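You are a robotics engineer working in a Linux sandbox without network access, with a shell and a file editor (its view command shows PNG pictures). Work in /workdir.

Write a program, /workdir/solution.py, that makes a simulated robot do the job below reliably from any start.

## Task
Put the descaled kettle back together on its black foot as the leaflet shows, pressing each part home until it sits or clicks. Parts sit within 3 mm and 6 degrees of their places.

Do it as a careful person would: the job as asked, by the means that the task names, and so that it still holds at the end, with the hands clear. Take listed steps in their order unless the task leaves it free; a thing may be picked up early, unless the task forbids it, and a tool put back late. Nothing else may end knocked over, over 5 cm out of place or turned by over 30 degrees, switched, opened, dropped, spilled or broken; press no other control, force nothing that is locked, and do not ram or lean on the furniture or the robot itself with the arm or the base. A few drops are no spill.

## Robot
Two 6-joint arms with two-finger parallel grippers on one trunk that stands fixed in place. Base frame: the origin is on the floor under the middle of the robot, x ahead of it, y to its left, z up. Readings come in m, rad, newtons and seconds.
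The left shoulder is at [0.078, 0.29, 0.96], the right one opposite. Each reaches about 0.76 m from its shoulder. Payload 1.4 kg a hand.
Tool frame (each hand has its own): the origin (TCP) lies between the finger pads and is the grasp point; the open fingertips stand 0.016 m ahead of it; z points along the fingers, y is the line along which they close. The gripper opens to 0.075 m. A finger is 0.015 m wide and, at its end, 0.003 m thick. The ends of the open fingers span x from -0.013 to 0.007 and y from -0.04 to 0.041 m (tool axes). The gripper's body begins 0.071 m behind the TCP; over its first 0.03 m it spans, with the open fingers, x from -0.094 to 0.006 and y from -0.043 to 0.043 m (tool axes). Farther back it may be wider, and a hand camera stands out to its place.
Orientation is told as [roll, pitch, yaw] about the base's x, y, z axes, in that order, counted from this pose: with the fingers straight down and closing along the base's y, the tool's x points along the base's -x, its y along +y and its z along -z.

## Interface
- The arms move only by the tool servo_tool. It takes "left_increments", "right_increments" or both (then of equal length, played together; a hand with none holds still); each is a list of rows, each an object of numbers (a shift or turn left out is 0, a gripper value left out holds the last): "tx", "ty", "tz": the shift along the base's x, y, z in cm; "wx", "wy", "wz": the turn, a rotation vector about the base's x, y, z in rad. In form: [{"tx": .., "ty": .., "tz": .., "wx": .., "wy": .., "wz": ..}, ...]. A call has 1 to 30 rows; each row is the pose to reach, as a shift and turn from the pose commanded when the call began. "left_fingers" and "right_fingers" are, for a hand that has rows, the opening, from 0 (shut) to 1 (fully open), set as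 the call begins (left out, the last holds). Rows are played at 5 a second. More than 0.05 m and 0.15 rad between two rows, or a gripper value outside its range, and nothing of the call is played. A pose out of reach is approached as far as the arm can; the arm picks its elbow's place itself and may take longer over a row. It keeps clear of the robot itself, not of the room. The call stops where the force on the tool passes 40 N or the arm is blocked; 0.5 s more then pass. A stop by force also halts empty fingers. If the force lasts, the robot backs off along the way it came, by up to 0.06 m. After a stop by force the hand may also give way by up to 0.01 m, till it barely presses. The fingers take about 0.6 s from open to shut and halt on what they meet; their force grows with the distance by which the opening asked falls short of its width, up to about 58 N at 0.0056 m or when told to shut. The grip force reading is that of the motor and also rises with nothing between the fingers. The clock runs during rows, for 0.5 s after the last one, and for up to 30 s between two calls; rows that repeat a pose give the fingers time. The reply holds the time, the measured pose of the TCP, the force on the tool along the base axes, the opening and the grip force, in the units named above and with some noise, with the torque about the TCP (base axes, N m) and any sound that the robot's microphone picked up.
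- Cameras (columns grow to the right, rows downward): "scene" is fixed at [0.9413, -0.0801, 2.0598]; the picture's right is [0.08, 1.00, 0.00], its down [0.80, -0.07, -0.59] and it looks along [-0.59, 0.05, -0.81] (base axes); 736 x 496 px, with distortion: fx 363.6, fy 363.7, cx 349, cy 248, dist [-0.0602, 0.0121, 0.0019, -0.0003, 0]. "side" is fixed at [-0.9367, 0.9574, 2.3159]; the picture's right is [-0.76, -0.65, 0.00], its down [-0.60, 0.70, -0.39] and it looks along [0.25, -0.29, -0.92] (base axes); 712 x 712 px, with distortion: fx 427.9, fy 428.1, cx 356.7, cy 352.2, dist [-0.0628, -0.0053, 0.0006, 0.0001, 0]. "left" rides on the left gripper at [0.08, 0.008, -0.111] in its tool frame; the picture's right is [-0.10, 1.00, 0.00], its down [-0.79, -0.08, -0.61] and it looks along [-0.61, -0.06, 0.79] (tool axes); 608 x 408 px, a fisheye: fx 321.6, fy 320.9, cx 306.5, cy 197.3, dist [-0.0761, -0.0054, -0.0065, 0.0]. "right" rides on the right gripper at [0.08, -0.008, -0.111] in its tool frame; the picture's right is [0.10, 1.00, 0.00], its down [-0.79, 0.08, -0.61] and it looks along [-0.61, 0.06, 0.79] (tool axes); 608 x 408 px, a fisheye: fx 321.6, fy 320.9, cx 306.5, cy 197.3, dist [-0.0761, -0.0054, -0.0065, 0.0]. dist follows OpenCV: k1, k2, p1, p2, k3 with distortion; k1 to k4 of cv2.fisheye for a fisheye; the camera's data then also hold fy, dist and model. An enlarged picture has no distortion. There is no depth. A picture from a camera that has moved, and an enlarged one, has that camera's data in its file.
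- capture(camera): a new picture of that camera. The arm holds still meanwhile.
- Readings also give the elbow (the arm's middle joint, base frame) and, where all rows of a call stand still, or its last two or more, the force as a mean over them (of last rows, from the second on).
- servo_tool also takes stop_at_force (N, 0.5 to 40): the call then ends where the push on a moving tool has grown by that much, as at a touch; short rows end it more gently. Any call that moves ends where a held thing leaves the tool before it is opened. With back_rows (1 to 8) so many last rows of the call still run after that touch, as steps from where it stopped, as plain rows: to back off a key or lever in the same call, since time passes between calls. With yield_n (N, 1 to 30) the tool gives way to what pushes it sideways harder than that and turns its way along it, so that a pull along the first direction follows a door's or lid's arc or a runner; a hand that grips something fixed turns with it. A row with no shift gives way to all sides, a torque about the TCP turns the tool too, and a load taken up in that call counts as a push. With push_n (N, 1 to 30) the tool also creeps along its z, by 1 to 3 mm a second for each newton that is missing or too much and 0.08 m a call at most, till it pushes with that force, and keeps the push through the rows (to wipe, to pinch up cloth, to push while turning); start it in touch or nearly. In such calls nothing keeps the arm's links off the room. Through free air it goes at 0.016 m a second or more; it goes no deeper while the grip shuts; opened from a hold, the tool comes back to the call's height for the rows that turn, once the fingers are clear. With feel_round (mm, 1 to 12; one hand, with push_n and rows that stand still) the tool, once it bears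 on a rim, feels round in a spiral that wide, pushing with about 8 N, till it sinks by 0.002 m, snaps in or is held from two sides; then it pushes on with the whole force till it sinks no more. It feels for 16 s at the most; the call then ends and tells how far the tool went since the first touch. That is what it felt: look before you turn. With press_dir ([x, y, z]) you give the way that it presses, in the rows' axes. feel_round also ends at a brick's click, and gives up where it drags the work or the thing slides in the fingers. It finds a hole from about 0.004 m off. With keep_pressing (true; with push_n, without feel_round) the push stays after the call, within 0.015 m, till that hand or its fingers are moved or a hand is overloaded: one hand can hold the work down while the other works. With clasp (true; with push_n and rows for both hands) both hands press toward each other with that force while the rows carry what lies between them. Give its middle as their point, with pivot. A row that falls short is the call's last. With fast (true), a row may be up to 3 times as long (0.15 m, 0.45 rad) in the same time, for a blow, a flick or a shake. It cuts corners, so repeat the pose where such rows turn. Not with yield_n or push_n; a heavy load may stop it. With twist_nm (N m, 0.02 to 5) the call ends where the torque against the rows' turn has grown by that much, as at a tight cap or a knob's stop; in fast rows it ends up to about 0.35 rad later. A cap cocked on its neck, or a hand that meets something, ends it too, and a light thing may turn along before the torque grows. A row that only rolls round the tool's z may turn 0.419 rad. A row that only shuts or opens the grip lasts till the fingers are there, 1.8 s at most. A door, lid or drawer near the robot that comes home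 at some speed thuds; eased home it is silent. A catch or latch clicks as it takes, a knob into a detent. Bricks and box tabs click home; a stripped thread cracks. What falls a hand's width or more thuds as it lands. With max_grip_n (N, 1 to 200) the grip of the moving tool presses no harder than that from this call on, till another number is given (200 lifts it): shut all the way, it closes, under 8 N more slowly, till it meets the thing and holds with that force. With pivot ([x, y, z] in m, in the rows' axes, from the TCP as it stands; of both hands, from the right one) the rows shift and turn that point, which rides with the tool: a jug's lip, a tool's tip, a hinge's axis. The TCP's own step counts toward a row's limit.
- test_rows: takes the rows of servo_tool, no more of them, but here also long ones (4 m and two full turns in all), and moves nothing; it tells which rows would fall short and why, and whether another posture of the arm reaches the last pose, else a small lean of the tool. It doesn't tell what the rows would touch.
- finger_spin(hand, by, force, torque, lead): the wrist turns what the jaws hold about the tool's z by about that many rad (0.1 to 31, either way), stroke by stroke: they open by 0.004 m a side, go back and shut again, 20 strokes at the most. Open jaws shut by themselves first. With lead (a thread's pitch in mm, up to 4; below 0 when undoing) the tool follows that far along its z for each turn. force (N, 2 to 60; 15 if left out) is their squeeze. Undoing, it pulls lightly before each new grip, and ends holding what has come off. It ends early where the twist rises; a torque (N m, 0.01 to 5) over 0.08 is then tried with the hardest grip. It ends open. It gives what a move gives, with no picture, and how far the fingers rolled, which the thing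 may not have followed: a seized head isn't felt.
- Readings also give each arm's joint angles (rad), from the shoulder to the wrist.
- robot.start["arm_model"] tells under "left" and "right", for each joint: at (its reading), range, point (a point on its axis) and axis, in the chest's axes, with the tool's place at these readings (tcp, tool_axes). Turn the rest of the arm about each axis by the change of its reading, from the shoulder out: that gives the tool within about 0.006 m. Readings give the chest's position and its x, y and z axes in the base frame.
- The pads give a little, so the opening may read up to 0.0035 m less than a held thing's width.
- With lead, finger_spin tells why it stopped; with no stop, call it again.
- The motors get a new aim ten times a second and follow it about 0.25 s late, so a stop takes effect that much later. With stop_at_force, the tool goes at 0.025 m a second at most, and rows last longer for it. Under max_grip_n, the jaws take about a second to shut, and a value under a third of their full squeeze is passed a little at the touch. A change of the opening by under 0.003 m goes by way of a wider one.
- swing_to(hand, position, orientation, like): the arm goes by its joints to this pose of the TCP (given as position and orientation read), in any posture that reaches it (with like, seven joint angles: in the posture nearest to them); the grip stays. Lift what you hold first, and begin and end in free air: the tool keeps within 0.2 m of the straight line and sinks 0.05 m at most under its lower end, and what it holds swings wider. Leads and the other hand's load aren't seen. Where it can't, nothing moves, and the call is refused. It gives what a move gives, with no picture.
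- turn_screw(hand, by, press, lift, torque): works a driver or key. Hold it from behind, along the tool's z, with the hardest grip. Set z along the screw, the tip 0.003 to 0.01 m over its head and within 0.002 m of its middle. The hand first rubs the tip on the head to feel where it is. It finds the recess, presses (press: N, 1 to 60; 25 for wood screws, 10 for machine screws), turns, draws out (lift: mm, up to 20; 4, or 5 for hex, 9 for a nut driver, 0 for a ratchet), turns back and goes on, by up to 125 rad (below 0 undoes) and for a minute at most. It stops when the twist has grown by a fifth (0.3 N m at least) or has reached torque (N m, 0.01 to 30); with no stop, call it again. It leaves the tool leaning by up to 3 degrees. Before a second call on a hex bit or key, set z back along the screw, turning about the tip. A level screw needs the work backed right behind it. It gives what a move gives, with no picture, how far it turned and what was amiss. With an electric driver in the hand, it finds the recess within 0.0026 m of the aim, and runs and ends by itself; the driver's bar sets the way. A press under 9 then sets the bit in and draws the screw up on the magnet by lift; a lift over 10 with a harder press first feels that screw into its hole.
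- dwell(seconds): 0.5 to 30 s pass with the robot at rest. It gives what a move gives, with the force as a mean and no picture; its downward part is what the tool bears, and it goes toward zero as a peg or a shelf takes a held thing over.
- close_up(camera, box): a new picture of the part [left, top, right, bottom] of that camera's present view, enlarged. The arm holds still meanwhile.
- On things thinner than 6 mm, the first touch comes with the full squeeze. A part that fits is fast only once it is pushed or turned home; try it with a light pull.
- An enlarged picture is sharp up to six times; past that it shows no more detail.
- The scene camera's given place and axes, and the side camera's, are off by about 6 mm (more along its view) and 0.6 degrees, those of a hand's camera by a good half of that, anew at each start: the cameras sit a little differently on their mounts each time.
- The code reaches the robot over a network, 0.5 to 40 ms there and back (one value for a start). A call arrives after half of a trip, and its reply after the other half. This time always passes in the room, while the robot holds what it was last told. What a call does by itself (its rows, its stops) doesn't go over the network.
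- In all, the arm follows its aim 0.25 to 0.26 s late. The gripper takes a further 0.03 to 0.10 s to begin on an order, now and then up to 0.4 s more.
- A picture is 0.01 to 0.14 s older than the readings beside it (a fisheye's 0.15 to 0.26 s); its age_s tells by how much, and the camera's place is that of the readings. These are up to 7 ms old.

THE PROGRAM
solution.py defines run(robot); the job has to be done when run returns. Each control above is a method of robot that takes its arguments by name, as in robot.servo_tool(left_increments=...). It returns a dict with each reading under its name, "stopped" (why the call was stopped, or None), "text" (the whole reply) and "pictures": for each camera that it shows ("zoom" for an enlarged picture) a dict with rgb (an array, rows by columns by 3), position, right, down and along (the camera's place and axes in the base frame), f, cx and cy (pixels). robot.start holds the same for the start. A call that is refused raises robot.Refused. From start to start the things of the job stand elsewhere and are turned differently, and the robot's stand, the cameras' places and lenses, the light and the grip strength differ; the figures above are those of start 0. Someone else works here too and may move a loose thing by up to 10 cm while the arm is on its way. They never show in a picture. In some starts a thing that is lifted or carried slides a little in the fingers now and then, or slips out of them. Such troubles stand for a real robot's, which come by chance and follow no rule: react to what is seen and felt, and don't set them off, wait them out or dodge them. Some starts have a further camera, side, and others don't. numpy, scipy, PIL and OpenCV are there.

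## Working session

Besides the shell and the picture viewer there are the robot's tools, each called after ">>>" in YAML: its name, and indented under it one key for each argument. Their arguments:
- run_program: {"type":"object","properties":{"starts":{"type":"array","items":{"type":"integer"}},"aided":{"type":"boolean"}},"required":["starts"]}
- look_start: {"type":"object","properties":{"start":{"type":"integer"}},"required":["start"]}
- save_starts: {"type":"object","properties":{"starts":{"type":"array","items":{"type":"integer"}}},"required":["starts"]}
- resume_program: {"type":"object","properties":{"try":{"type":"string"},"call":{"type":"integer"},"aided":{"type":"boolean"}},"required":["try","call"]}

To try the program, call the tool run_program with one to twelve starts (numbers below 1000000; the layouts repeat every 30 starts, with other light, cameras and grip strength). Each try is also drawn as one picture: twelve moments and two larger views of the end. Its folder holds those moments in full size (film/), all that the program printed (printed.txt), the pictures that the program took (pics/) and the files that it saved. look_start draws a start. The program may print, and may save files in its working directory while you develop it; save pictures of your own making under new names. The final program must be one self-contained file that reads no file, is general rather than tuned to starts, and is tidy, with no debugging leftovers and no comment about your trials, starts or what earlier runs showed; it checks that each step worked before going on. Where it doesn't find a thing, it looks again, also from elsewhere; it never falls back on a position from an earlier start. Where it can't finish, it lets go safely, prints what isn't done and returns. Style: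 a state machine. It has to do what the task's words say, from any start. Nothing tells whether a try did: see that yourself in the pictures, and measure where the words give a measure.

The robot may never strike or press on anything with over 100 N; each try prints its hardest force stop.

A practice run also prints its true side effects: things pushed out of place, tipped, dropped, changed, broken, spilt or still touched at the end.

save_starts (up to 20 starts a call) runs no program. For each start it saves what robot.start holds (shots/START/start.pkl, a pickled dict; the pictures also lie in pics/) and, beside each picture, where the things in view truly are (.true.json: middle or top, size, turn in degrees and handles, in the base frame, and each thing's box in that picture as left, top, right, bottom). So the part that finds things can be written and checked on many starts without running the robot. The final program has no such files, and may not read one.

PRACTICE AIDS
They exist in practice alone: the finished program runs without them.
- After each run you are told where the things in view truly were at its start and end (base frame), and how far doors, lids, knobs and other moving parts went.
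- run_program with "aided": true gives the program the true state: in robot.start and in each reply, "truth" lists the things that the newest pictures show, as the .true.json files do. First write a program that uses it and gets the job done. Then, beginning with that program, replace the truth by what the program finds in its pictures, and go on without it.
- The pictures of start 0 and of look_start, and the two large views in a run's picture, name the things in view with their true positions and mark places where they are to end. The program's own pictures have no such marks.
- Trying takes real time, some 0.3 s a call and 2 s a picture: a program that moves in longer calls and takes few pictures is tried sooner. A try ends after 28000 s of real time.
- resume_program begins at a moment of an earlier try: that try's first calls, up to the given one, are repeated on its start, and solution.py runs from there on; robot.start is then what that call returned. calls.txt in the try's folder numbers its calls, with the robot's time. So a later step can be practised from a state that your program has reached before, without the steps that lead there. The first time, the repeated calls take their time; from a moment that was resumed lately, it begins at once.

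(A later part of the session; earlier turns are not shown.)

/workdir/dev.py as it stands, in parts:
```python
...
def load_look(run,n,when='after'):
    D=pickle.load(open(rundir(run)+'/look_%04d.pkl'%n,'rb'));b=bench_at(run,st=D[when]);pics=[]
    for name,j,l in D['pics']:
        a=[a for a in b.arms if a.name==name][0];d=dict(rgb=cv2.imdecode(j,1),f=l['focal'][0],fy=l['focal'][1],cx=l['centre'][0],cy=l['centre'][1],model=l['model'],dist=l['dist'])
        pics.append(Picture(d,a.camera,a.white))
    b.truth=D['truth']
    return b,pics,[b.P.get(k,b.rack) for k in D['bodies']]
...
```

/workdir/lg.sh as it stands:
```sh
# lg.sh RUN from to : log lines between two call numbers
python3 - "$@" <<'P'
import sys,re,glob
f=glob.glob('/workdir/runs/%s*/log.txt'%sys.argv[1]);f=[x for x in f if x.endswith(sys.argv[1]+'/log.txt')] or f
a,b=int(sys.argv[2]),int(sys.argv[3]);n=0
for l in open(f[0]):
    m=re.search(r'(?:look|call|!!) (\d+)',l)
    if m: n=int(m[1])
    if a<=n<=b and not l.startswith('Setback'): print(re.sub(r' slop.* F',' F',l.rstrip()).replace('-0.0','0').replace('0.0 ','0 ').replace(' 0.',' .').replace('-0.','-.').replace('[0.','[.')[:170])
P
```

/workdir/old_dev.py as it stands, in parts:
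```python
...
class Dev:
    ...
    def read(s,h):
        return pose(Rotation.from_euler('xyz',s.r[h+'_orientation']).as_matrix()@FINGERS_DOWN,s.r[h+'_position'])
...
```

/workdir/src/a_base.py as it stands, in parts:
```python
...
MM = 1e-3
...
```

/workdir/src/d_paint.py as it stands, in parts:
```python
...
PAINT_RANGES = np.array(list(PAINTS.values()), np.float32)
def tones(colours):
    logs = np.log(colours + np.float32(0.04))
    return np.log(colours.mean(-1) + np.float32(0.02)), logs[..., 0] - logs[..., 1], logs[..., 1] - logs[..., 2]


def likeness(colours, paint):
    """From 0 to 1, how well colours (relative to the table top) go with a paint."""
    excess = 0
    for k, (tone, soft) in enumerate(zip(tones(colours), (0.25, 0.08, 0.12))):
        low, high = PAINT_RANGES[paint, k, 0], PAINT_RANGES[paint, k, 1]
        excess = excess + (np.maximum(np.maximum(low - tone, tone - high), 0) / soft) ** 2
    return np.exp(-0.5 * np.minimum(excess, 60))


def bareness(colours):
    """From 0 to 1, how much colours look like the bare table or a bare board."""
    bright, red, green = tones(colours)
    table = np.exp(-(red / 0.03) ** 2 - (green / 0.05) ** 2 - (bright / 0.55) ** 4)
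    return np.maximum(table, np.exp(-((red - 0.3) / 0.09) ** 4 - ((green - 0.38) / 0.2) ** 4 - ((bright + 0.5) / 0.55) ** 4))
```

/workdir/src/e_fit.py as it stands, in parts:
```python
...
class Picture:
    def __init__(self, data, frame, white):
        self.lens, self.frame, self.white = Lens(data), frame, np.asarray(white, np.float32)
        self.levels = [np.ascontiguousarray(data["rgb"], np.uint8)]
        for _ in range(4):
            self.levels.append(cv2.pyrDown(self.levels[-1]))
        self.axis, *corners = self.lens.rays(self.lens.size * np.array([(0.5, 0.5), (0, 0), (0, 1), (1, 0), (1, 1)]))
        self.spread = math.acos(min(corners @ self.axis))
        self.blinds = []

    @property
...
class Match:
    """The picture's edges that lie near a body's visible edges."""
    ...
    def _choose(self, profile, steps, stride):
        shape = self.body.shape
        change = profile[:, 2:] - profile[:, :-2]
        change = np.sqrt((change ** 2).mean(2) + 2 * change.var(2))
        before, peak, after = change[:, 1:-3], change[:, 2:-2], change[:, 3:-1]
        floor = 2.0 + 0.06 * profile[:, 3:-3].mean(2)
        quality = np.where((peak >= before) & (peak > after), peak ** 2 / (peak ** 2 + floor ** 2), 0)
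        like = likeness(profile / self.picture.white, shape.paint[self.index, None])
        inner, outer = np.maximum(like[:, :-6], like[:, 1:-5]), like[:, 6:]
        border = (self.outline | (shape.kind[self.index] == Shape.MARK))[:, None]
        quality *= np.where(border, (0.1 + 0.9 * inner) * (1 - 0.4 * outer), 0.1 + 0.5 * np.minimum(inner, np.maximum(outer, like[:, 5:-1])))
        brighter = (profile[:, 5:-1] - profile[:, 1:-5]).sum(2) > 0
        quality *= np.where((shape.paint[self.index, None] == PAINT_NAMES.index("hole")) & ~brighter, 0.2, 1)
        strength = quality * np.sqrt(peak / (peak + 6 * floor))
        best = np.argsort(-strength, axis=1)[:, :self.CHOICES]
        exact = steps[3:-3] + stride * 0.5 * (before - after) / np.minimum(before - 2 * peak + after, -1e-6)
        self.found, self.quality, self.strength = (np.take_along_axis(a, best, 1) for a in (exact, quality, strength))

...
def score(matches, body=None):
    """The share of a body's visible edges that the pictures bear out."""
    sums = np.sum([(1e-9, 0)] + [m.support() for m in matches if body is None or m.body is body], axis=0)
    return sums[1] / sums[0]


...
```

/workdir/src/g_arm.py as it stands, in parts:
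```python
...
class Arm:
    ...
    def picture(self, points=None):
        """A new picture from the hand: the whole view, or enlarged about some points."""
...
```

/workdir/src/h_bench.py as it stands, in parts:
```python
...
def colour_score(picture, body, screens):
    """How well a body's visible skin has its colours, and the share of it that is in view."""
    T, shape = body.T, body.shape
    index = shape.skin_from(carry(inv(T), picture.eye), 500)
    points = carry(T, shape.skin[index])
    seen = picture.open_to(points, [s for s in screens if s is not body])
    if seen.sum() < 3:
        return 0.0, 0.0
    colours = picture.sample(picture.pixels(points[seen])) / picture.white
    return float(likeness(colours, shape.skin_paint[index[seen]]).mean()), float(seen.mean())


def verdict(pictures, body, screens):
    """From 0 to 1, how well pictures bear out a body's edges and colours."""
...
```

```bash
cd /workdir && cat src/i_survey.py; cat dev.py; cat v.py; cat /tmp/p.py
```

```text
# ------------------------------------------------------------------ survey

def stitch(tiles):
    """One picture's data from enlarged tiles of the same camera."""
    focal = min(tile["f"] for tile in tiles)
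    lenses = [Lens(tile) for tile in tiles]
    low = np.min([-lens.centre * focal / lens.focal for lens in lenses], axis=0)
    size = np.max([(lens.size - lens.centre) * focal / lens.focal - low for lens in lenses], axis=0).astype(int)
    rgb = np.zeros((size[1], size[0], 3), np.uint8)
    for tile, lens in zip(tiles, lenses):
        warp = np.column_stack([np.diag(focal / lens.focal), -lens.centre * focal / lens.focal - low])
        cv2.warpAffine(np.ascontiguousarray(tile["rgb"], np.uint8), warp, rgb.shape[1::-1], rgb, cv2.INTER_LINEAR, cv2.BORDER_TRANSPARENT)
    return {"rgb": rgb, "f": focal, "cx": -low[0], "cy": -low[1]}


def still(picture, bodies):
    """Pin a picture to its camera's present pose, with the bodies that now may be in its way."""
    camera = Frame(picture.frame.T)
    picture.frame = camera
    picture.blinds = [Frame(inv(camera.T) @ body.T, camera, shape=body.shape) for body in bodies]
    return picture


class Calibration:
    """Pictures from one hand, and the errors of the arm and of the camera's mount that they reveal."""

    SLOP = doubt(0.6, 0.08)

    def __init__(self, arm):
        self.arm, self.mount = arm, arm.camera.local
        self.prior = linalg.block_diag(np.diag(Arm.DOUBTS ** 2), arm.camera.covariance)
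        self.values, self.covariance = np.zeros(len(self.prior)), self.prior
        self.views = []

    def camera(self, joints, values):
        return self.arm.pose_with(joints, values[:-6]) @ nudged(self.mount, values[-6:])

    def expect(self, joints):
        """The camera's pose by the present values, and how it changes with them."""
        T = self.camera(joints, self.values)
        return T, np.array([offset(T, self.camera(joints, self.values + step)) for step in np.eye(len(self.values)) * 1e-4]).T / 1e-4

    def add(self, picture, joints, bodies):
        """Find where a picture was taken from, going by bodies whose places are known."""
        T, A = self.expect(joints)
        camera = picture.frame
        camera.local, camera.covariance = T, A @ self.covariance @ A.T + doubt(3, 0.5)
        sizes = np.sqrt(np.diag(camera.covariance))
        bodies, edges, guesses = [body for body in bodies if picture.faces(body)], EdgeMap(picture, 1), []
        outline = outline_of(picture, bodies, bodies, 6) if bodies else [()]
        if len(outline[0]) < 60:
            return False
        for roll in np.arange(-round(sizes[5] / 0.009), round(sizes[5] / 0.009) + 1) * 0.025:
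            camera.local = nudged(T, np.r_[0, 0, 0, 0, 0, roll])
            shift, worth = edges.slide(*outline, 3 * picture.lens.focal[0] * math.hypot(sizes[3:5].max(), sizes[:2].max() / 0.25))
            middle = picture.pixels(outline[0]).mean(0)
            guesses.append((worth, turned(camera.T, swing(picture.rays(middle + shift), picture.rays(middle)), picture.eye)))
        camera.local = max(guesses, key=lambda guess: guess[0])[1]
        matches, _ = fit([picture], bodies, bodies, [camera], (9, 6, 4, 2.5), [T], 8)
        if score(matches) < 0.28:
            return False
        gain = self.covariance @ A.T @ np.linalg.inv(camera.covariance)
        self.values, self.covariance = self.values + gain @ offset(T, camera.T), self.covariance - gain @ A @ self.covariance
        self.views.append((picture, joints))
        return True

    def linearise(self):
        """The cameras' poses and their joint covariance as known before any picture."""
        poses, slopes = zip(*[self.expect(joints) for _, joints in self.views])
        A = np.vstack(slopes)
        covariance = A @ self.prior @ A.T + np.kron(np.eye(len(poses)), self.SLOP)
        return poses, A, covariance

    def conclude(self):
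        """Hand the errors that explain the cameras' fitted poses to the arm."""
        for _ in range(2):
            poses, A, covariance = self.linearise()
            seen = np.concatenate([offset(T, picture.frame.T) for T, (picture, _) in zip(poses, self.views)])
            self.values = self.prior @ A.T @ np.linalg.solve(covariance, seen + A @ self.values)
        self.arm.errors, self.arm.camera.local = self.values[:-6], nudged(self.mount, self.values[-6:])
        self.arm.note(self.arm.reply)


class Survey:
    """Finds the boards and the parts, and measures the arms against them."""

    # Tool poses from which a hand's camera sees its half of the table: x, y, z, yaw, pitch, lean.
    TOUR = [(0.27, 0.30, 0.98, 0, 4, 0), (0.34, 0.38, 0.94, -45, 0, -15), (0.46, 0.38, 0.93, -85, 20, 0),
            (0.55, 0.32, 0.93, -108, 32, 0), (0.46, 0.14, 0.93, 85, 18, 0), (0.34, 0.10, 0.93, 45, 0, 15),
            (0.28, 0.14, 0.94, -20, -8, 0)]
    # Large and plainly coloured parts are looked for first, so that they cannot be taken for the others.
    ORDER = "gauge pipe seal jug lid foot plate handle knob cap thermostat lens filter block switch".split()
    SURE, LIKELY = 0.52, 0.42

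    def __init__(self, bench):
        self.bench = bench
        self.scene = Frame(given_pose(bench.robot.start["pictures"]["scene"]), None, doubt(6, 0.6))

    def overview(self):
        """An enlarged picture of the whole work zone from the fixed camera."""
        robot = self.bench.robot
        lens = Lens(robot.start["pictures"]["scene"])
        zone = np.array(list(itertools.product(*(np.arange(*span, 0.03) for span in ZONE), (TABLE_TOP, TABLE_TOP + 0.1))))
        pixels = np.clip(lens.pixels(carry(inv(self.scene.T), zone)), 0, lens.size - 1)
        size = lens.size / np.clip(1.4 / MM * norm(self.scene.T[:3, 3] - zone.mean(0)) / lens.focal[0], 1.2, 6)
        tiles = []
        for cell in np.unique((pixels - pixels.min(0)) // (size - 8), axis=0):
            low = np.clip(pixels.min(0) + cell * (size - 8) - 4, 0, lens.size - 1 - size)
            tiles.append(robot.close_up(camera="scene", box=[int(value) for value in (*low, *(low + size))])["pictures"]["zoom"])
        picture = Picture(stitch(tiles), self.scene, np.ones(3))
        picture.white = table_colour([picture])
        return still(picture, [piece for arm in self.bench.arms for piece in arm.hand])

    def tour(self, arm):
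        """Pictures of the table from one hand, each with the joint angles at which it was taken."""
        views = []
        for stop in self.TOUR:
            arm.sweep([arm.posture(*stop)], WIDEST)
            views.append((still(arm.picture(), arm.hand), arm.q - arm.errors[6:]))
        arm.white = table_colour([picture for picture, _ in views])
        for picture, _ in views:
            picture.white = arm.white
        return views

    @staticmethod
    def measure_mount(arm):
        """Find how the camera sits on the hand, from where it sees the fingers at two openings."""
        camera, given = arm.camera, arm.camera.local
        for width in (0.07, 0.012):
            arm.set_fingers(width)
            picture = arm.picture(carry(arm.tool.T, [(x, y, z) for x, z in ((-14, 22), (8, -40)) for y in (-45, 45)] * np.array(MM)))
            prior = camera.local
            if prior is given:
                outline = outline_of(picture, arm.fingers, arm.hand, 4)
                shift, _ = EdgeMap(picture, 1).slide(*outline, 11 * MM * picture.scale(arm.tool.T[:3, 3]))
                tips = arm.tool.T[:3, 3]
                seen = picture.eye + picture.rays(picture.pixels(tips) + shift) * norm(tips - picture.eye)
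                camera.hang(arm.tool, shifted(camera.T, tips - seen))
            _, covariance = fit([picture], arm.fingers, arm.hand, [camera], (3, 2, 1.2, 0.8), [prior])
            camera.covariance = covariance + doubt(0.15, 0.02)

    def adjust(self, overview, calibrations, reaches):
        """Fit all cameras and all known bodies at once."""
        bench = self.bench
        pictures, priors, blocks = [overview], [self.scene.T], [self.scene.covariance]
        means = [np.zeros(6)]
        for calibration in calibrations:
            poses, A, covariance = calibration.linearise()
            pictures += [picture for picture, _ in calibration.views]
            priors += poses
            means.append(-A @ calibration.values)
            blocks.append(covariance)
        bodies = bench.fixtures
        priors += [upright(*board.T[:2, 3], TABLE_TOP, heading(board.T)) for board in bench.boards] + [part.T for part in bench.known]
        blocks += [doubt((20, 20, 0.05), (0.02, 0.02, 4))] * 2 + [doubt(8, 6)] * len(bench.known)
        fit(pictures, bodies, bodies, [picture.frame for picture in pictures] + bodies, reaches, priors, 8,
            linalg.block_diag(*blocks), np.concatenate(means + [np.zeros(6 * len(bodies))]))
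        for calibration in calibrations:
            calibration.conclude()
        return pictures

    def search(self, part, scans, rests, count):
        """Look for a part in each scan, and try what turns up against all the pictures."""
        bench, pictures, best = self.bench, [scan.picture for scan in scans], (0.0, None)
        holder = HOLDERS.get(part.kind.name)

        def guesses():
            if holder:
                yield bench.rack.T @ upright(*np.array([*holder[:2], BOARD[2]]) * MM)
            for scan in scans:
                yield from [T for _, T in scan.find(part.kind, rests, count)[:2]]

        for T in guesses():
            body = Frame(T, None, doubt(3, 4), part.shape)
            fit(pictures, [body], bench.fixtures, [body], (4, 2.5, 1.5, 1), spacing=3)
            if bench.in_zone(body.middle):
                best = max(best, (verdict(pictures, body, bench.fixtures), body.T), key=lambda result: result[0])
            if best[0] > self.SURE:
                break
        return best

    def in_order(self):
        return sorted([part for part in self.bench.parts if not part.known], key=lambda part: self.ORDER.index(part.kind.name))

    def gather(self, scans, needed, count, every_rest=False):
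        for part in self.in_order():
            worth, T = self.search(part, scans, part.kind.rests if every_rest else part.kind.usual_rests, count)
            if worth > needed:
                part.hang(None, T)
                part.known = True

    def run(self):
        bench = self.bench
        for arm in bench.arms:
            arm.sweep([arm.parked])
        overview = self.overview()
        scan = Scan(bench, overview)
        for board, side in zip(bench.boards, (-1, 1)):
            scan.find_board(board, side)
        self.adjust(overview, [], (5, 3, 2))
        self.gather([Scan(bench, overview)], self.SURE, 6)
        calibrations = []
        for arm in bench.arms:
            views = self.tour(arm)
            self.measure_mount(arm)
            arm.sweep([arm.parked])
            calibration = Calibration(arm)
            for _ in range(2):
                views = [view for view in views if not calibration.add(*view, bench.fixtures)]
            if len(calibration.views) < 3:
                raise Setback(f"the {arm.name} hand's pictures do not agree with the overview")
            calibrations.append(calibration)
        self.adjust(overview, calibrations, (6, 4, 3))
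        pictures = self.adjust(overview, calibrations, (2, 1.5))
        self.scene.local = overview.frame.T
        for part in bench.known:
            part.known = verdict(pictures, part, bench.fixtures) > self.LIKELY
        if self.in_order():
            scans = [Scan(bench, picture) for picture in pictures]
            self.gather(scans, self.SURE, 3)
            self.gather(scans, self.LIKELY, 3, every_rest=True)
import os
os.environ.setdefault('OPENBLAS_NUM_THREADS','1');os.environ.setdefault('OMP_NUM_THREADS','1')
import sys,pickle,time,glob,json
for f in sorted(glob.glob('/workdir/src/[a-w]_*.py')): exec(compile(open(f).read(),f,'exec'))
sys.path.insert(0,'/workdir')
from tools import tile,gam,truth,plot
np.set_printoptions(precision=2,suppress=True,linewidth=200)
NAMES={'kettle foot':'foot','control block':'block','heating plate':'plate','seal ring':'seal','limescale filter':'filter','steam pipe':'pipe','water gauge':'gauge','thermostat':'thermostat','steel jug':'jug','kettle handle':'handle','switch block':'switch','pilot lens':'lens','rocker cap':'cap','dished lid':'lid','lid knob':'knob'}
def draw(pic,bodies,screens=(),g=0.6,crop=True,size=480,flip=True):
    im=gam(pic.levels[0][:,:,::-1],g);bodies=[b for b in bodies if pic.faces(b)]
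    P_,_,w=outline_of(pic,bodies,list(screens),3) if bodies else (np.zeros((0,3)),0,[]);u=pic.pixels(P_)
    lo,hi=(np.maximum(u.min(0)-20,0).astype(int),np.minimum(u.max(0)+20,pic.lens.size).astype(int)) if crop and len(u) else (np.zeros(2,int),pic.lens.size)
    im=im[lo[1]:hi[1],lo[0]:hi[0]];k=size/max(im.shape[:2]);im=cv2.resize(im,None,fx=k,fy=k,interpolation=cv2.INTER_CUBIC)
    for (x,y),ww in zip((u-lo+.5)*k-.5,w):
        x,y=int(round(x)),int(round(y))
        if 0<=y<im.shape[0] and 0<=x<im.shape[1]: im[y,x]=(0,255,0) if ww==1 else (255,255,0)
    return np.ascontiguousarray(im[::-1,::-1]) if flip else im
def bench_of(s):
    class R: start=pickle.load(open(f'/workdir/shots/{s}/start.pkl','rb'))
    b=Bench(R);S=pickle.load(open(f'/workdir/runs/009_start{s}/state.pkl','rb'))
    for B,T in zip(b.boards,S['boards']): B.local=T
    for p in b.parts: p.local=S['parts'][p.name];p.known=True
    for a,e,m in zip(b.arms,S['errors'],S['mounts']): a.errors=e;a.camera.local=m;a.q=a.parked;a.flange.local=a.pose_at(a.q)
    return b
def mv(m):
    if not m: return 'NONE'
    t=lambda s:'%.0f/%.0f'%(math.acos(np.clip(-s.tool[2,2],-1,1))/DEG,(s.opening-m.grasp.width)*500)
    return '%s%.1f[%s %s]'%(m.arm.name[0],m.cost,t(m.source),t(m.target))
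def dimfit(V,makers,groups,reaches=(2,1.5,1,.7,.5),fixed=(),sig=1.5,spacing=4):
    """V: dict of dims; makers: {key: fn()->Shape}; groups: list of dict(items=[(picture,body,screens)], free=[frames], priors); body.key names its maker."""
    names=[k for k in V if k not in fixed];x0=np.array([V[k] for k in names],float);K=len(names)
    for g in groups: g.setdefault('priors',[f.local for f in g['free']])
    def assign(S):
        for g in groups:
            for _,b,scr in g['items']:
                for x in [b]+list(scr):
                    if getattr(x,'key',None) in S: x.shape=S[x.key]
    for reach in reaches:
        S={};DC={}
        for key,mk in makers.items():
            s0=S[key]=mk();ds=[]
            for k in names:
                for e in (1e-4,-1e-4):
                    V[k]+=e;s=mk();V[k]-=e
                    if len(s.core)==len(s0.core) and np.abs(s.core-s0.core).max()<1e-5: ds.append(((s.core-s0.core)/e,(s.rounding-s0.rounding)/e));break
                else: ds.append((0*s0.core,0*s0.rounding))
            DC[key]=np.array([d[0] for d in ds]),np.array([d[1] for d in ds])
        assign(S)
        for g in groups: g['m']=[m for m in (Match(p,b,sc,reach*MM,spacing) for p,b,sc in g['items'] if p.faces(b)) if m.count]
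        for slack in (.6,.45,.3,.2,.15):
            H0=np.eye(K)/sig**2;g0=(np.array([V[k] for k in names])-x0)/sig**2;back=[]
            for g in groups:
                F=g['free'];n=K+6*len(F);H=np.zeros((n,n));r=np.zeros(n)
                H[K:,K:]=np.linalg.inv(linalg.block_diag(*[f.covariance for f in F]));r[K:]=H[K:,K:]@np.concatenate([offset(p,f.local) for p,f in zip(g['priors'],F)])
                for m in g['m']:
                    pts,gr,res,w=m.pulls(slack);J=np.zeros((m.count,n));b=m.body;T=b.T
                    if getattr(b,'key',None) in DC:
                        out=b.shape.contour(carry(inv(T),m.picture.eye),m.index)[1];dc,dr=DC[b.key]
                        J[:,:K]=((dc[:,m.index]+dr[:,m.index,None]*out)*(gr@T[:3,:3])).sum(2).T
                    for j,f in enumerate(F):
                        sg=(f in b.line())-(f in m.picture.frame.line())
                        if sg: J[:,K+6*j:K+6*j+6]=sg*levers(f,pts,gr)
                    H+=(J.T*w)@J;r+=J.T@(w*res)
                Hi=np.linalg.inv(H[K:,K:]);H0+=H[:K,:K]-H[:K,K:]@Hi@H[K:,:K];g0+=r[:K]-H[:K,K:]@Hi@r[K:];back.append((Hi,H[K:,:K],r[K:]))
            st=-np.linalg.solve(H0,g0)
            for k,d in zip(names,st): V[k]+=float(d)
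            for key,s in S.items(): s.core=s.core+np.tensordot(st,DC[key][0],1);s.rounding=s.rounding+st@DC[key][1]
            for g,(Hi,B,r) in zip(groups,back):
                d=-Hi@(r+B@st)
                for j,f in enumerate(g['free']): f.local=nudged(f.local,d[6*j:6*j+6])
    sd=np.sqrt(np.diag(np.linalg.inv(H0)))
    print(', '.join('%s=%.2f%s'%(k,V[k],'?' if s>.4 else '') for k,s in zip(names,sd)),'|',' '.join('%.0f'%(100*score([m for m in g['m'] if getattr(m.body,'key',None) in S])) for g in groups))
    assign({k:mk() for k,mk in makers.items()})
_src=open('/workdir/src/y_dev.py').read();exec(_src[_src.index('def frames_of'):_src.index('def save')])
_K={};_mk=make_kinds
def make_kinds():
    if not _K: _K.update(_mk())
    return _K
def rundir(run): return glob.glob(f'/workdir/runs/{run}*')[0]
def bench_at(run,call=None,st=None):
    class R: start=pickle.load(open(rundir(run)+'/start.pkl','rb'))
    b=Bench(R);restore(b,st or pickle.load(open(rundir(run)+f'/state_{call}.pkl','rb'))[0]);b.P={p.name:p for p in b.parts};b.robot=None
    for a in b.arms: a.robot=None
    return b
def load_look(run,n,when='after'):
    D=pickle.load(open(rundir(run)+'/look_%04d.pkl'%n,'rb'));b=bench_at(run,st=D[when]);pics=[]
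    for name,j,l in D['pics']:
        a=[a for a in b.arms if a.name==name][0];d=dict(rgb=cv2.imdecode(j,1),f=l['focal'][0],fy=l['focal'][1],cx=l['centre'][0],cy=l['centre'][1],model=l['model'],dist=l['dist'])
        pics.append(Picture(d,a.camera,a.white))
    b.truth=D['truth']
    return b,pics,[b.P.get(k,b.rack) for k in D['bodies']]
def show(run,ns,cols=4,size=450,when='after',crop=False,bare=False):
    ims=[]
    for n in ns:
        b,pics,bodies=load_look(run,n,when)
        for p in pics:
            im=draw(p,[] if bare else bodies,b.screens,size=size,crop=crop);cv2.putText(im,str(n),(4,16),0,.5,(0,0,255),2);ims.append(im)
    cv2.imwrite('/tmp/a.png',tile(ims,min(cols,len(ims)),(size,size)))
exec(open('/workdir/dev.py').read())
show(sys.argv[1],[int(x) for x in sys.argv[2:] if '=' not in x],**{x.split('=')[0]:eval(x.split('=')[1]) for x in sys.argv[2:] if '=' in x})
exec(open('/workdir/dev.py').read())
for s in map(int,sys.argv[1:]):
    t=time.time();b=bench_of(s);b.site=choose_site(b);o=['%d site %s %.0f'%(s,b.site[:2,3],heading(b.site)/DEG)]
    for due in b.parts:
        for k in range(8):
            t0=time.time();p,(c,m,f)=next_move(b,due)
            if not m: o.append('%s NONE at %s up %s %.0fs'%(due.name,due.T[:3,3],due.T[2,:3],time.time()-t0));break
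            if not f or m.cost>3.3: o.append('%s%s %s'%(p.kind.name,'' if f else '>%s/%.0f(%.1f %.0fs)'%(m.target.part[:2,3],math.acos(np.clip(m.target.part[2,2],-1,1))/DEG,c,time.time()-t0),mv(m)))
            p.local=m.target.tool@inv(inv(p.T)@m.source.tool)
            if f: break
        due.hang(due.host,due.goal if due.host else b.site);due.seated=True
    print('; '.join(o),'%.0fs'%(time.time()-t),flush=True)
```

```bash
cd /workdir && sh lg.sh 019_start0 0 420 | head -150; ls runs | tail -8
```

```text
   [1]
== CHOOSE foot  call 53  t 98 cpu 16
heating plate l0.6[27/7 27/7] pinch [ .  . 18.] pad [-1.  .  7.] from [ .4  02  .74] to [.6  .35 .75] rise 22 call 53
  look 56 .73 .71 .83 .70 .39 free d [-.9 0 -.2] [.2 .3 .0] F 1.8
  look 60 .76 free d [0 0 .0] [-.3 -.1 0] F 1.1
  grip 17.3 force 36
  look 66 .65 held d [0 0 .0] [.2 -.1 -.1] F -2.9
  look 69 .62 held d [.1 0 0] [0 0 .0] F 1.0
  bear 1: Fz 2.1 short [.5 -.4 1.1]
  look 74 .88 .00 .41 .00 .77 free d [1.1 .3 .5] [-.1 0 0] F -.3
== CHOOSE foot  call 74  t 149 cpu 22
foot l1.1[38/7 38/4] pinch [ 13.64 -50.9   31.  ] pad [-1.  .  9.] from [ .58 03  .74] to [ .4  02  .74] rise 12 call 74
  look 77 .68 .00 .92 .86 .52 .71 free d [.5 -.3 -.5] [.1 -.2 -.3] F 1.7
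  look 80 .55 free d [.2 0 .0] [0 -.4 .0] F 1.4
  grip 9.9 force 32
  look 86 .55 held d [.1 -.4 -.8] [.7 0 .4] F -3.7
  look 89 .49 held d [0 0 .0] [0 0 0] F -.1
  bear 1: Fz 3.3 short [0 .2 2.2]
  look 94 .65 .88 .72 .00 free d [2.2 .7 .2] [-.2 0 -.2] F -1.1
== CHOOSE control block  call 94  t 192 cpu 26
control block r1.0[10/7 10/4] pinch [ .  . 10.] pad [ .  . 11.] from [ .49 -.52  .74] to [ .4  02  .75] rise 26 call 94
  look 98 .73 .00 .60 .83 .84 .52 .00 free d [-.2 0 0] [.2 -.8 .1] F .4
  look 102 .84 free d [-.1 0 .1] [.2 -.4 -.2] F .8
  grip 29.4 force 35
  look 113 .82 held d [0 .2 -.9] [-.4 .1 -.2] F -2.7
== PUT_IN control block  call 113  t 230 cpu 27
  look 119 .64 .52 held d [.2 0 -.4] [-.5 0 .2] MISS [.2 -.9 28.2] [.5 -.7 -.8] F 1.9
  look 123 .62 .54 held d [0 -.1 .0] [.1 0 .0] MISS [.7 -.2 18.6] [-.6 0 -.8] F -.2
  look 127 .63 .54 held d [-.1 0 .2] [.3 .1 -.1] MISS [0 -.5 18.7] [-.8 .5 -.1] F .1
  bear 2: Fz 6.2 short [-.5 -.1 -.1]
  look 130 .56 .61 held d [.1 0 0] [.3 .2 -.1] MISS [-.2 0 .3] [-.2 .4 -.1] F 6.2
== PRESS control block  call 132  t 269 cpu 32
  look 134 .84 .61 free d [0 0 -.2] [-.5 -.1 .0] MISS [-.2 -.1 .1] [-.3 -.1 -.1] F -1.6
  bear 10: Fz 13.3 short [-2.5 -2.3 -3.4]
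  look 140 .84 .61 free d [0 0 0] [-.1 0 .3] MISS [-.2 -.1 .1] [-.3 -.2 .2] F -2.0
== CHOOSE first thermostat  call 140  t 281 cpu 36
first thermostat r0.9[7/7 0/4] pinch [ .   .  15.5] pad [ .  . 11.] from [ .35 -.43  .74] to [ .39 01  .76] rise 18 call 140
  look 145 .72 .02 .83 .68 .60 .46 free d [.3 .6 0] [-.5 1.3 -.1] F 1.3
  look 148 .69 free d [-1.8 .1 .7] [-.5 5.7 .1] F 2.1
  grip 17.8 force 33
  look 153 .54 held d [.3 .2 .7] [-.2 .4 .0] F -2.5
== PUT_IN first thermostat  call 153  t 312 cpu 38
  look 158 .53 .85 .61 held d [.3 -.1 -.6] [0 0 0] MISS [2.1 1.0 21.8] [.9 -.1 .0] F 2.4
  look 162 .57 .85 .58 held d [0 0 .1] [0 .1 .0] MISS [1.1 -.4 12.4] [-.2 -.2 0] F -.8
  look 169 .57 .85 .60 held d [0 0 0] [0 0 .0] MISS [-.6 -.1 12.2] [-.1 .1 0] F -.3
   [170] heard: snap
  bear 2: Fz 3.6 short [-.9 -.6 -.8]
  look 172 .50 .83 .54 held d [-.1 0 .0] [0 -.1 0] MISS [0 -.1 .1] [.1 -.3 0] F 3.6
== PRESS first thermostat  call 174  t 353 cpu 44
  look 176 .74 .86 .62 free d [0 0 0] [-.1 .1 0] MISS [-.1 -.1 .1] [0 -.3 0] F -2.4
  bear 10: Fz 13.4 short [-3.1 -.5 -2.6]
  look 183 .71 .86 .59 free d [0 -.1 0] [0 0 -.2] MISS [0 -.1 .1] [0 -.3 0] F -1.1
== CHOOSE second thermostat  call 183  t 366 cpu 47
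second thermostat r1.0[7/7 0/4] pinch [ .   .  15.5] pad [ .  . 11.] from [ .54 -.42  .75] to [ .41 02  .76] rise 18 call 183
  look 188 .70 .40 .00 .00 .63 .55 .60 .00 free d [0 .2 -.1] [1.9 0 .3] F 2.2
  look 191 .67 free d [-.7 .8 .4] [4.1 3.1 -.1] F 2.5
  grip 17.8 force 33
  look 196 .69 held d [-.1 .2 .7] [.1 .2 .0] F -2.9
== PUT_IN second thermostat  call 196  t 403 cpu 50
  look 202 .65 .76 .63 held d [.6 -.1 -1.3] [.1 -.5 0] MISS [4.0 -.2 22.7] [-.5 -.5 0] F 1.1
  look 209 .64 .74 .62 held d [-.1 0 .2] [0 .2 .2] MISS [-.3 .8 12.1] [.4 -.2 .0] F .2
  look 215 .63 .74 .63 held d [-.1 0 .1] [0 0 .1] MISS [.8 .1 12.1] [.2 -.3 0] F -1.0
  look 218 .56 .74 .62 held d [0 0 .1] [0 .1 0] MISS [-.6 .7 12.4] [.4 0 .0] F .0
  look 221 .65 .77 .63 held d [0 0 .1] [0 0 .0] MISS [.2 -.6 12.1] [.1 -.1 .0] F -.1
   [222] heard: snap
  bear 2: Fz 4.2 short [-.6 -.3 -1.0]
  look 224 .43 .63 .59 held d [-.1 .1 -.1] [-.1 0 .1] MISS [.3 -.1 .4] [-.3 -.6 0] F 4.2
  look 224 .43 .63 .59 held d [0 0 .0] [-.1 0 .0] MISS [.3 -.1 .4] [-.2 -.7 0] F 4.2
== PRESS second thermostat  call 226  t 457 cpu 61
  look 228 .74 .71 .61 free d [0 .2 -.1] [.6 -.2 -1.0] MISS [.2 0 .3] [.2 -.2 .0] F -2.1
  bear 10: Fz 13.2 short [-2.5 -2.0 -2.7]
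  look 234 .72 .74 .58 free d [0 .1 .1] [.2 .2 0] MISS [.1 .1 .4] [.1 0 .0] F -1.1
== CHOOSE heating plate  call 234  t 468 cpu 64
heating plate l0.6[27/7 27/4] pinch [ .  . 18.] pad [-1.  .  7.] from [.6  .34 .75] to [ .4  02  .78] rise 22 call 234
  look 239 .89 .00 .42 .00 .76 free d [.1 -.1 .0] [.1 0 0] F 2.0
  look 243 .70 free d [-.2 .1 .1] [.1 -.3 0] F 1.1
  grip 17.3 force 36
  look 248 .63 held d [-.1 0 -.3] [.1 0 -.1] F -2.8
== PUT_IN heating plate  call 248  t 499 cpu 66
  look 253 .74 .63 held d [-.4 -.1 .7] [.3 -.1 -.1] MISS [-.7 -1.8 24.3] [0 0 .0] F .2
  look 261 .70 .59 held d [-.1 0 .0] [-.1 .1 .1] MISS [1.0 1.0 14.9] [.2 0 .0] F -1.7
  look 270 .71 .59 held d [-.1 0 .0] [0 0 .0] MISS [.2 -.1 14.0] [-.1 0 0] F -1.7
  bear 2: Fz 3.1 short [-.7 .8 -.4]
  look 273 .85 .62 held d [0 0 .1] [-.2 -.1 .0] MISS [-.2 .5 -.1] [.4 -.5 .0] F 3.1
== PRESS heating plate  call 275  t 548 cpu 71
  look 277 .83 .63 free d [-.1 -.1 .0] [0 .1 -2.6] MISS [-.2 .4 0] [.3 -.4 .0] F -1.3
  bear 10: Fz 15.2 short [-2.2 1.9 -1.1]
  look 283 .85 .61 free d [-.3 .3 .0] [0 .1 -.1] MISS [-.6 .2 0] [.2 -.4 .0] F -2.1
== CHOOSE seal ring  call 283  t 560 cpu 74
seal ring l1.0[3/7 10/4] pinch [49.  . 14.] pad [ .  . 11.] from [.43 .43 .75] to [ .4  02  .78] rise 17 call 283
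  look 287 .91 .00 .73 free d [-.1 .3 -.1] [0 -.2 .1] F 1.5
  look 290 .93 free d [-.1 .4 .0] [.2 .1 0] F 1.0
  grip 4.5 force 36
  look 295 .94 held d [-3.7 -.2 -.9] [1.0 0 -2.4] F -2.9
== PUT_IN seal ring  call 295  t 590 cpu 77
   [299] right hand out of reach, approached as far as the arm can: row 5 (row 5: the arm would meet the other arm; short by .004 m and .017 rad)
  look 302 .89 .54 held d [.2 .1 0] [-.3 0 .2] MISS [3.1 -.2 20.0] [.7 -.4 .0] F 1.5
  look 306 .89 .47 held d [0 0 0] [0 .1 .0] MISS [.8 -.1 11.3] [-.1 0 0] F -1.3
  look 310 .89 .48 held d [0 0 .0] [0 0 .0] MISS [-.1 0 11.4] [-.1 .2 .0] F -.6
  bear 2: Fz 4.2 short [-.9 .9 -.7]
  look 313 .93 .54 held d [.1 0 -.2] [.2 .1 0] MISS [-.4 .6 0] [0 -.1 0] F 4.2
== PRESS seal ring  call 315  t 629 cpu 82
  look 317 .94 .51 free d [0 .1 -.1] [0 -.2 0] MISS [-.4 .7 -.1] [.2 -.2 .0] F -2.1
  bear 10: Fz 13.7 short [-2.0 2.8 -2.6]
  bear 10: Fz 14.7 short [-2.0 1.8 -2.1]
  look 329 .93 .54 free d [-.2 0 -.2] [0 .3 0] MISS [-.5 .5 -.3] [0 0 0] F -1.5
== CHOOSE jug  call 329  t 661 cpu 87
jug l0.4[10/7 10/4] pinch [ 39.74  39.74 116.  ] pad [-6.  .  2.] from [.45 .22 .75] to [ .4  02  .78] rise 26 call 329
  look 331 .65 .75 .94 free d [.5 .4 .0] [.2 .1 -.4] F 1.9
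  look 334 .66 free d [-.1 0 .1] [-.1 -.2 -.1] F .9
  grip 3.7 force 35
  look 339 .66 held d [-2.8 -1.4 -.6] [.6 -.4 -1.4] F -6.3
== PUT_IN jug  call 339  t 681 cpu 88
  look 344 .73 .50 held d [.1 .1 .0] [-.1 .1 .0] MISS [.3 -.7 27.8] [.1 .3 .0] F -.3
  look 349 .75 .47 held d [.1 .1 0] [0 0 .0] MISS [.3 -.3 18.0] [0 .1 .0] F .2
   [350] heard: snap
  bear 2: Fz 3.8 short [-.3 .4 -.7]
  look 352 .75 .33 held d [.3 -.3 -.1] [.1 .2 .0] MISS [-.2 -.2 -.3] [-.1 .1 -.2] F 3.8
  look 352 .75 .33 held d [0 0 .0] [0 0 0] MISS [-.2 -.2 -.3] [-.1 .1 -.3] F 3.8
== PRESS jug  call 354  t 716 cpu 93
  look 356 .75 .36 free d [.1 .1 -.1] [.1 0 -1.0] MISS [-.2 -.1 -.5] [-.1 .2 -1.3] F -2.4
  look 356 .74 .37 free d [0 0 0] [0 0 0] MISS [-.2 -.1 -.5] [-.1 .1 -1.3] F -2.4
  bear 10: Fz 12.4 short [-1.1 2.5 -1.7]
   [363] left hand out of reach, approached as far as the arm can: row 5 (row 5: the arm would meet the other arm; short by .004 m and .017 rad)
  bear 10: Fz 11.9 short [-1.2 1.8 -.9]
  look 366 .75 .38 free d [-.1 0 .1] [0 0 -.5] MISS [-.2 -.2 -.4] [-.1 .1 -1.8] F -1.6
  look 366 .75 .37 free d [0 0 0] [0 0 0] MISS [-.2 -.2 -.4] [-.1 .1 -1.8] F -1.6
== CHOOSE steam pipe  call 366  t 738 cpu 99
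steam pipe r0.9[38/7 38/4] pinch [ .  . 65.] pad [-1.  .  7.] from [ .54 -.22  .75] to [.41 .02 .82] rise 91 call 366
  look 372 .78 .87 .00 .64 .65 .47 .92 .58 .63 free d [-.3 -.2 -.3] [0 0 .0] F -1.5
  look 375 .68 free d [.2 .2 0] [.2 -.7 0] F .9
  grip 9.6 force 32
  look 381 .76 held d [.1 0 -.6] [0 .7 0] F -3.5
== PUT_IN steam pipe  call 381  t 771 cpu 101
  look 387 .83 .68 .36 held d [-.3 0 .5] [0 -.1 0] MISS [1.0 -2.4 88.4] [-.9 0 0] F 1.0
  look 393 .19 .75 .36 held d [.2 -.1 -.4] [.1 -.2 0] MISS [2.0 .6 29.5] [.6 -.4 .0] F .4
  look 393 .19 .75 .36 held d [.1 -.1 -.1] [0 0 0] MISS [2.1 .4 29.5] [.6 -.5 .0] F .4
!! 393 the steam pipe is not where it was thought to be < put_in put_in _line_up _see
== RECOVER steam pipe  call 393  t 798 cpu 106
!! 394 there is no free way to put down the steam pipe < recover unload
== RECOVER steam pipe  call 394  t 807 cpu 107
== CHOOSE steam pipe  call 394  t 807 cpu 107
  search steam pipe 1 .04 (array([ .54, -.22,  .75]), array([03, 01,  1.  ])) call 407
  look 410 .66 .99 .53 .00 .00 .00 .00 .00 .70 .00 .68 .70 .00 .47 .00 .63 .00 free d [0 0 .0] [0 0 .0] F -1.1
  look 413 .43 .99 .51 .00 .00 .00 .00 .00 .27 .00 .00 .63 .00 .00 .82 .36 .60 free d [0 0 .0] [0 0 .0] F -1.2
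  look 416 .00 .99 .31 .00 .00 .00 .00 .00 .19 .00 .00 .00 .00 .00 .00 .00 .00 free d [0 0 .0] [0 0 .0] F 2.2
  look 419 .00 1.00 .05 .00 .00 .00 .00 .00 .00 .00 .00 .00 .00 .00 .00 .00 .00 free d [0 0 .0] [0 0 .0] F .4
013_start0
014_start0
015_start0
016_start0
017_start0
018_start0
019_start0
019_start1
```

```bash
cd /workdir && python3 - <<'P'
import re
def sub(f,a,b,n=1):
    s=open(f).read(); assert s.count(a)>=1,(f,a); assert n!=1 or s.count(a)==1,(f,a,s.count(a)); open(f,'w').write(s.replace(a,b))
open('/workdir/ed.py','w').write('''def sub(f,a,b,n=1):
    import glob
    f=glob.glob('/workdir/src/%s_*.py'%f)[0]
    s=open(f).read(); assert s.count(a)==n,(f,a,s.count(a)); open(f,'w').write(s.replace(a,b))
def between(f,a,z,b):
    import glob
    f=glob.glob('/workdir/src/%s_*.py'%f)[0]
    s=open(f).read(); assert s.count(a)==1,(f,a,s.count(a)); i=s.index(a); j=s.index(z,i+1) if z else len(s); open(f,'w').write(s[:i]+b+s[j:])
''')
from ed import *
between('d','def likeness','def bareness','''def likeness(colours, paint, shade=0.0):
    """From 0 to 1, how well colours (relative to the table top) go with a paint.

    The shade tells what it counts if they go with it only as it would look in a shadow.
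    """
    def agreement(dimming, softness):
        excess = 0
        for k, (tone, soft) in enumerate(zip(tones(colours), (0.25, 0.08, 0.12))):
            low, high = PAINT_RANGES[paint, k, 0] - dimming * (k == 0), PAINT_RANGES[paint, k, 1]
            excess = excess + (np.maximum(np.maximum(low - tone, tone - high), 0) / (soft * softness)) ** 2
        return np.exp(-0.5 * np.minimum(excess, 60))

    return np.maximum(agreement(0, 1), shade * agreement(1.2, 1.6)) if shade else agreement(0, 1)


''')
sub('e','        self.blinds = []\n','        self.blinds, self.shade = [], 0.0\n')
sub('e','''        like = likeness(profile / self.picture.white, shape.paint[self.index, None])
        inner, outer = np.maximum(like[:, :-6], like[:, 1:-5]), like[:, 6:]
''','''        plain, like = (likeness(profile / self.picture.white, shape.paint[self.index, None], shade) for shade in (0, self.picture.shade))
        inner, outer = np.maximum(like[:, :-6], like[:, 1:-5]), np.maximum(like[:, 6:], like[:, 5:-1])
''')
sub('e','(0.1 + 0.9 * inner) * (1 - 0.4 * outer), 0.1 + 0.5 * np.minimum(inner, np.maximum(outer, like[:, 5:-1])))','(0.1 + 0.9 * inner) * (1 - 0.4 * plain[:, 6:]), 0.1 + 0.5 * np.minimum(inner, outer))')
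sub('h','likeness(colours, shape.skin_paint[index[seen]]).mean()','likeness(colours, shape.skin_paint[index[seen]], picture.shade).mean()')
P
grep -n '!!' runs/019_start1/log.txt | head -4
cat > /tmp/t.py <<'P'
exec(open('/workdir/dev.py').read())
for run,ns in (('019_start0',(387,393,130,352,224)),('019_start1',[int(f[-8:-4]) for f in sorted(glob.glob('/workdir/runs/019_start1/look_01*.pkl'))][:14])):
  for n in ns:
    b,pics,bodies=load_look(run,n);p=bodies[0];o=[]
    for sh in (0,.7):
        for q in pics:q.shade=sh
        o.append('%.2f'%verdict(pics,p,b.screens)+' '+str([(round(colour_score(q,p,b.screens)[0],2),round(score([Match(q,p,b.screens,MM,3)]),2).item()) for q in pics]))
    print(run,n,getattr(p,'name',''),*o)
P
python3 /tmp/t.py
```

```text
58:!! 160 the control block is not where it was thought to be < put_in put_in _line_up _see
61:!! 162 there is no free way to put down the control block < recover unload
83:!! 221 the control block is nowhere to be seen < seek run
103:!! 277 the control block is nowhere to be seen < seek run
019_start0 387 steam pipe 0.83 [(0.89, 0.83), (0.94, 0.83)] 0.86 [(0.95, 0.87), (0.96, 0.84)]
019_start0 393 steam pipe 0.19 [(0.48, 0.29), (0.39, 0.42)] 0.61 [(0.77, 0.64), (0.73, 0.74)]
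019_start0 130 control block 0.56 [(0.65, 0.78), (0.71, 0.49)] 0.78 [(0.84, 0.85), (0.85, 0.66)]
019_start0 352 jug 0.75 [(0.92, 0.76), (0.88, 0.74)] 0.77 [(0.94, 0.77), (0.92, 0.76)]
019_start0 224 second thermostat 0.43 [(0.58, 0.72), (0.35, 0.44)] 0.77 [(0.8, 0.9), (0.73, 0.68)]
019_start1 100 foot 0.67 [(0.99, 0.67)] 0.67 [(0.99, 0.67)]
019_start1 103 control block 0.33 [(0.74, 0.38)] 0.44 [(0.82, 0.46)]
019_start1 108 control block 0.59 [(0.78, 0.63)] 0.63 [(0.88, 0.63)]
019_start1 114 control block 0.60 [(0.75, 0.67)] 0.67 [(0.86, 0.67)]
019_start1 117 control block 0.53 [(0.78, 0.57)] 0.56 [(0.84, 0.57)]
019_start1 122 control block 0.41 [(0.79, 0.43)] 0.43 [(0.82, 0.44)]
019_start1 126 control block 0.97 [(1.0, 0.97)] 0.97 [(1.0, 0.97)]
019_start1 129 control block 0.73 [(1.0, 0.73)] 0.80 [(1.0, 0.8)]
019_start1 134 control block 0.77 [(1.0, 0.77)] 0.80 [(1.0, 0.8)]
019_start1 140 control block 0.30 [(0.72, 0.46), (0.53, 0.4)] 0.56 [(0.88, 0.53), (0.8, 0.61)]
019_start1 150 control block 0.32 [(0.66, 0.43), (0.6, 0.43)] 0.57 [(0.88, 0.48), (0.83, 0.62)]
019_start1 160 control block 0.28 [(1.0, 0.49), (0.44, 0.38)] 0.55 [(1.0, 0.52), (0.77, 0.61)]
019_start1 178  0.67 [(0.95, 0.67)] 0.67 [(0.96, 0.67)]
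019_start1 181  0.48 [(0.87, 0.8)] 0.48 [(0.88, 0.8)]
```

```bash
cd /workdir && sh lg.sh 019_start1 53 161; python3 v.py 019_start1 103 122 140 160 cols=3 size=440
```

```text
  look 56 .80 .68 .49 free d [-.3 .2 -.1] [-.3 -.5 -.1] F .5
  look 60 .72 free d [0 -.1 0] [-.3 .1 .0] F 3.0
  grip 17.3 force 30
  look 67 .71 held d [-.1 -.1 -.1] [.2 0 .0] F -3.7
  look 69 .78 held d [0 0 0] [.1 0 0] F -.6
  bear 1: Fz 1.7 short [.2 0 1.3]
  look 74 .82 .90 .35 .88 free d [.5 -.5 .8] [-.1 0 0] F -1.9
== CHOOSE foot  call 74  t 151 cpu 27
foot r1.0[38/7 38/4] pinch [ 13.64 -50.9   31.  ] pad [-1.  .  9.] from [ .61 -.    .74] to [ .4  02  .74] rise 12 call 74
  look 79 .72 .93 .46 .66 free d [-.3 .1 -.1] [-.2 -.2 -1.0] F .6
  look 83 .67 free d [-.1 .3 .0] [.2 -.2 -.1] F .9
  grip 10 force 31
  look 92 .68 held d [-1.3 .3 .1] [.4 .1 .7] F -4.2
  look 95 .67 held d [0 -.1 .0] [0 0 0] F 1.8
  bear 1: Fz 3.4 short [-.8 -1.3 3.0]
  look 100 .66 .88 .00 .00 .59 free d [1.3 -2.2 .6] [.2 -.2 -.7] F -1.7
== CHOOSE control block  call 100  t 211 cpu 33
control block r2.8[38/7 52/7] pinch [ . 12.  4.] pad [ 2.5  .  12. ] from [ .44 -.54  .75] to [ .43 -.41  .79] rise 22 call 100
  look 103 .33 .00 .54 .49 .00 free d [-.4 .1 -.1] [-.1 -.1 -.2] F 2.1
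  look 108 .59 free d [.3 -.1 0] [-.2 -.2 -.2] F .9
  grip 29.2 force 31
  look 114 .60 held d [-.2 .1 -.5] [.1 .1 -.1] F -3.8
  look 117 .53 held d [0 0 -.1] [0 0 0] F 1.1
  bear 1: Fz 3.0 short [-.5 -.5 1.7]
  look 122 .41 .00 .00 .56 .68 .00 .70 .56 .00 free d [1.6 .4 .1] [0 0 .2] F -2.6
== CHOOSE control block  call 122  t 266 cpu 41
control block r3.3[38/7 52/4] pinch [ . 12. 10.] pad [-1.  .  7.] from [ .43 -.41  .79] to [ .4  02  .76] rise 22 call 122
  look 126 .97 .73 .00 .25 .74 .00 .70 .71 .00 free d [.1 1.7 .4] [1.8 0 -.2] F .5
  look 129 .73 free d [.1 -.7 .1] [-2.0 .1 -.3] F 1.9
  grip 29.6 force 32
  look 134 .77 held d [.2 .1 -.3] [.2 -.1 .1] F -2.1
== PUT_IN control block  call 134  t 294 cpu 43
  look 140 .27 .48 held d [.2 -.2 -.3] [.2 .5 .2] MISS [-2.9 -1.6 23.1] [.5 0 .8] F 1.4
  look 140 .30 .50 held d [.3 .1 .2] [.1 -.2 0] MISS [-2.8 -1.4 22.5] [.2 -.3 .6] F 1.4
   [141] right hand out of reach, approached as far as the arm can: row 1 (row 1: the arm would meet the other arm; short by .004 m and .017 rad)
   [142] right hand out of reach, approached as far as the arm can: row 1 (row 1: the arm would meet the other arm; short by .005 m and .017 rad)
   [143] right hand out of reach, approached as far as the arm can: row 1 (row 1: the arm would meet the other arm; short by .005 m and .017 rad)
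   [144] right hand out of reach, approached as far as the arm can: row 1 (row 1: the arm would meet the other arm; short by .005 m and .017 rad)
   [145] right hand out of reach, approached as far as the arm can: row 1 (row 1: the arm would meet the other arm; short by .006 m and .017 rad)
   [146] right hand out of reach, approached as far as the arm can: row 1 (row 1: the arm would meet the other arm; short by .006 m and .017 rad)
   [147] right hand out of reach, approached as far as the arm can: row 1 (row 1: the arm would meet the other arm; short by .006 m and .017 rad)
   [148] right hand out of reach, approached as far as the arm can: row 1 (row 1: the arm would meet the other arm; short by .005 m and .017 rad)
  look 150 .32 .52 held d [-.5 0 .5] [.2 0 -.2] MISS [-3.3 -1.4 21.3] [.2 0 -.2] F 1.6
   [151] right hand out of reach, approached as far as the arm can: row 1 (row 1: the arm would meet the other arm; short by .006 m and .017 rad)
   [152] right hand out of reach, approached as far as the arm can: row 1 (row 1: the arm would meet the other arm; short by .006 m and .017 rad)
   [153] right hand out of reach, approached as far as the arm can: row 1 (row 1: the arm would meet the other arm; short by .005 m and .017 rad)
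   [154] right hand out of reach, approached as far as the arm can: row 1 (row 1: the arm would meet the other arm; short by .005 m and .017 rad)
   [155] right hand out of reach, approached as far as the arm can: row 1 (row 1: the arm would meet the other arm; short by .006 m and .017 rad)
   [156] right hand out of reach, approached as far as the arm can: row 1 (row 1: the arm would meet the other arm; short by .005 m and .017 rad)
   [157] right hand out of reach, approached as far as the arm can: row 1 (row 1: the arm would meet the other arm; short by .006 m and .017 rad)
   [158] right hand out of reach, approached as far as the arm can: row 1 (row 1: the arm would meet the other arm; short by .006 m and .017 rad)
  look 160 .28 .51 held d [-.1 0 .1] [-.1 -.2 -.2] MISS [-3.5 -1.6 21.0] [.1 -.1 -.1] F .9
!! 160 the control block is not where it was thought to be < put_in put_in _line_up _see
== RECOVER control block  call 160  t 332 cpu 49
```

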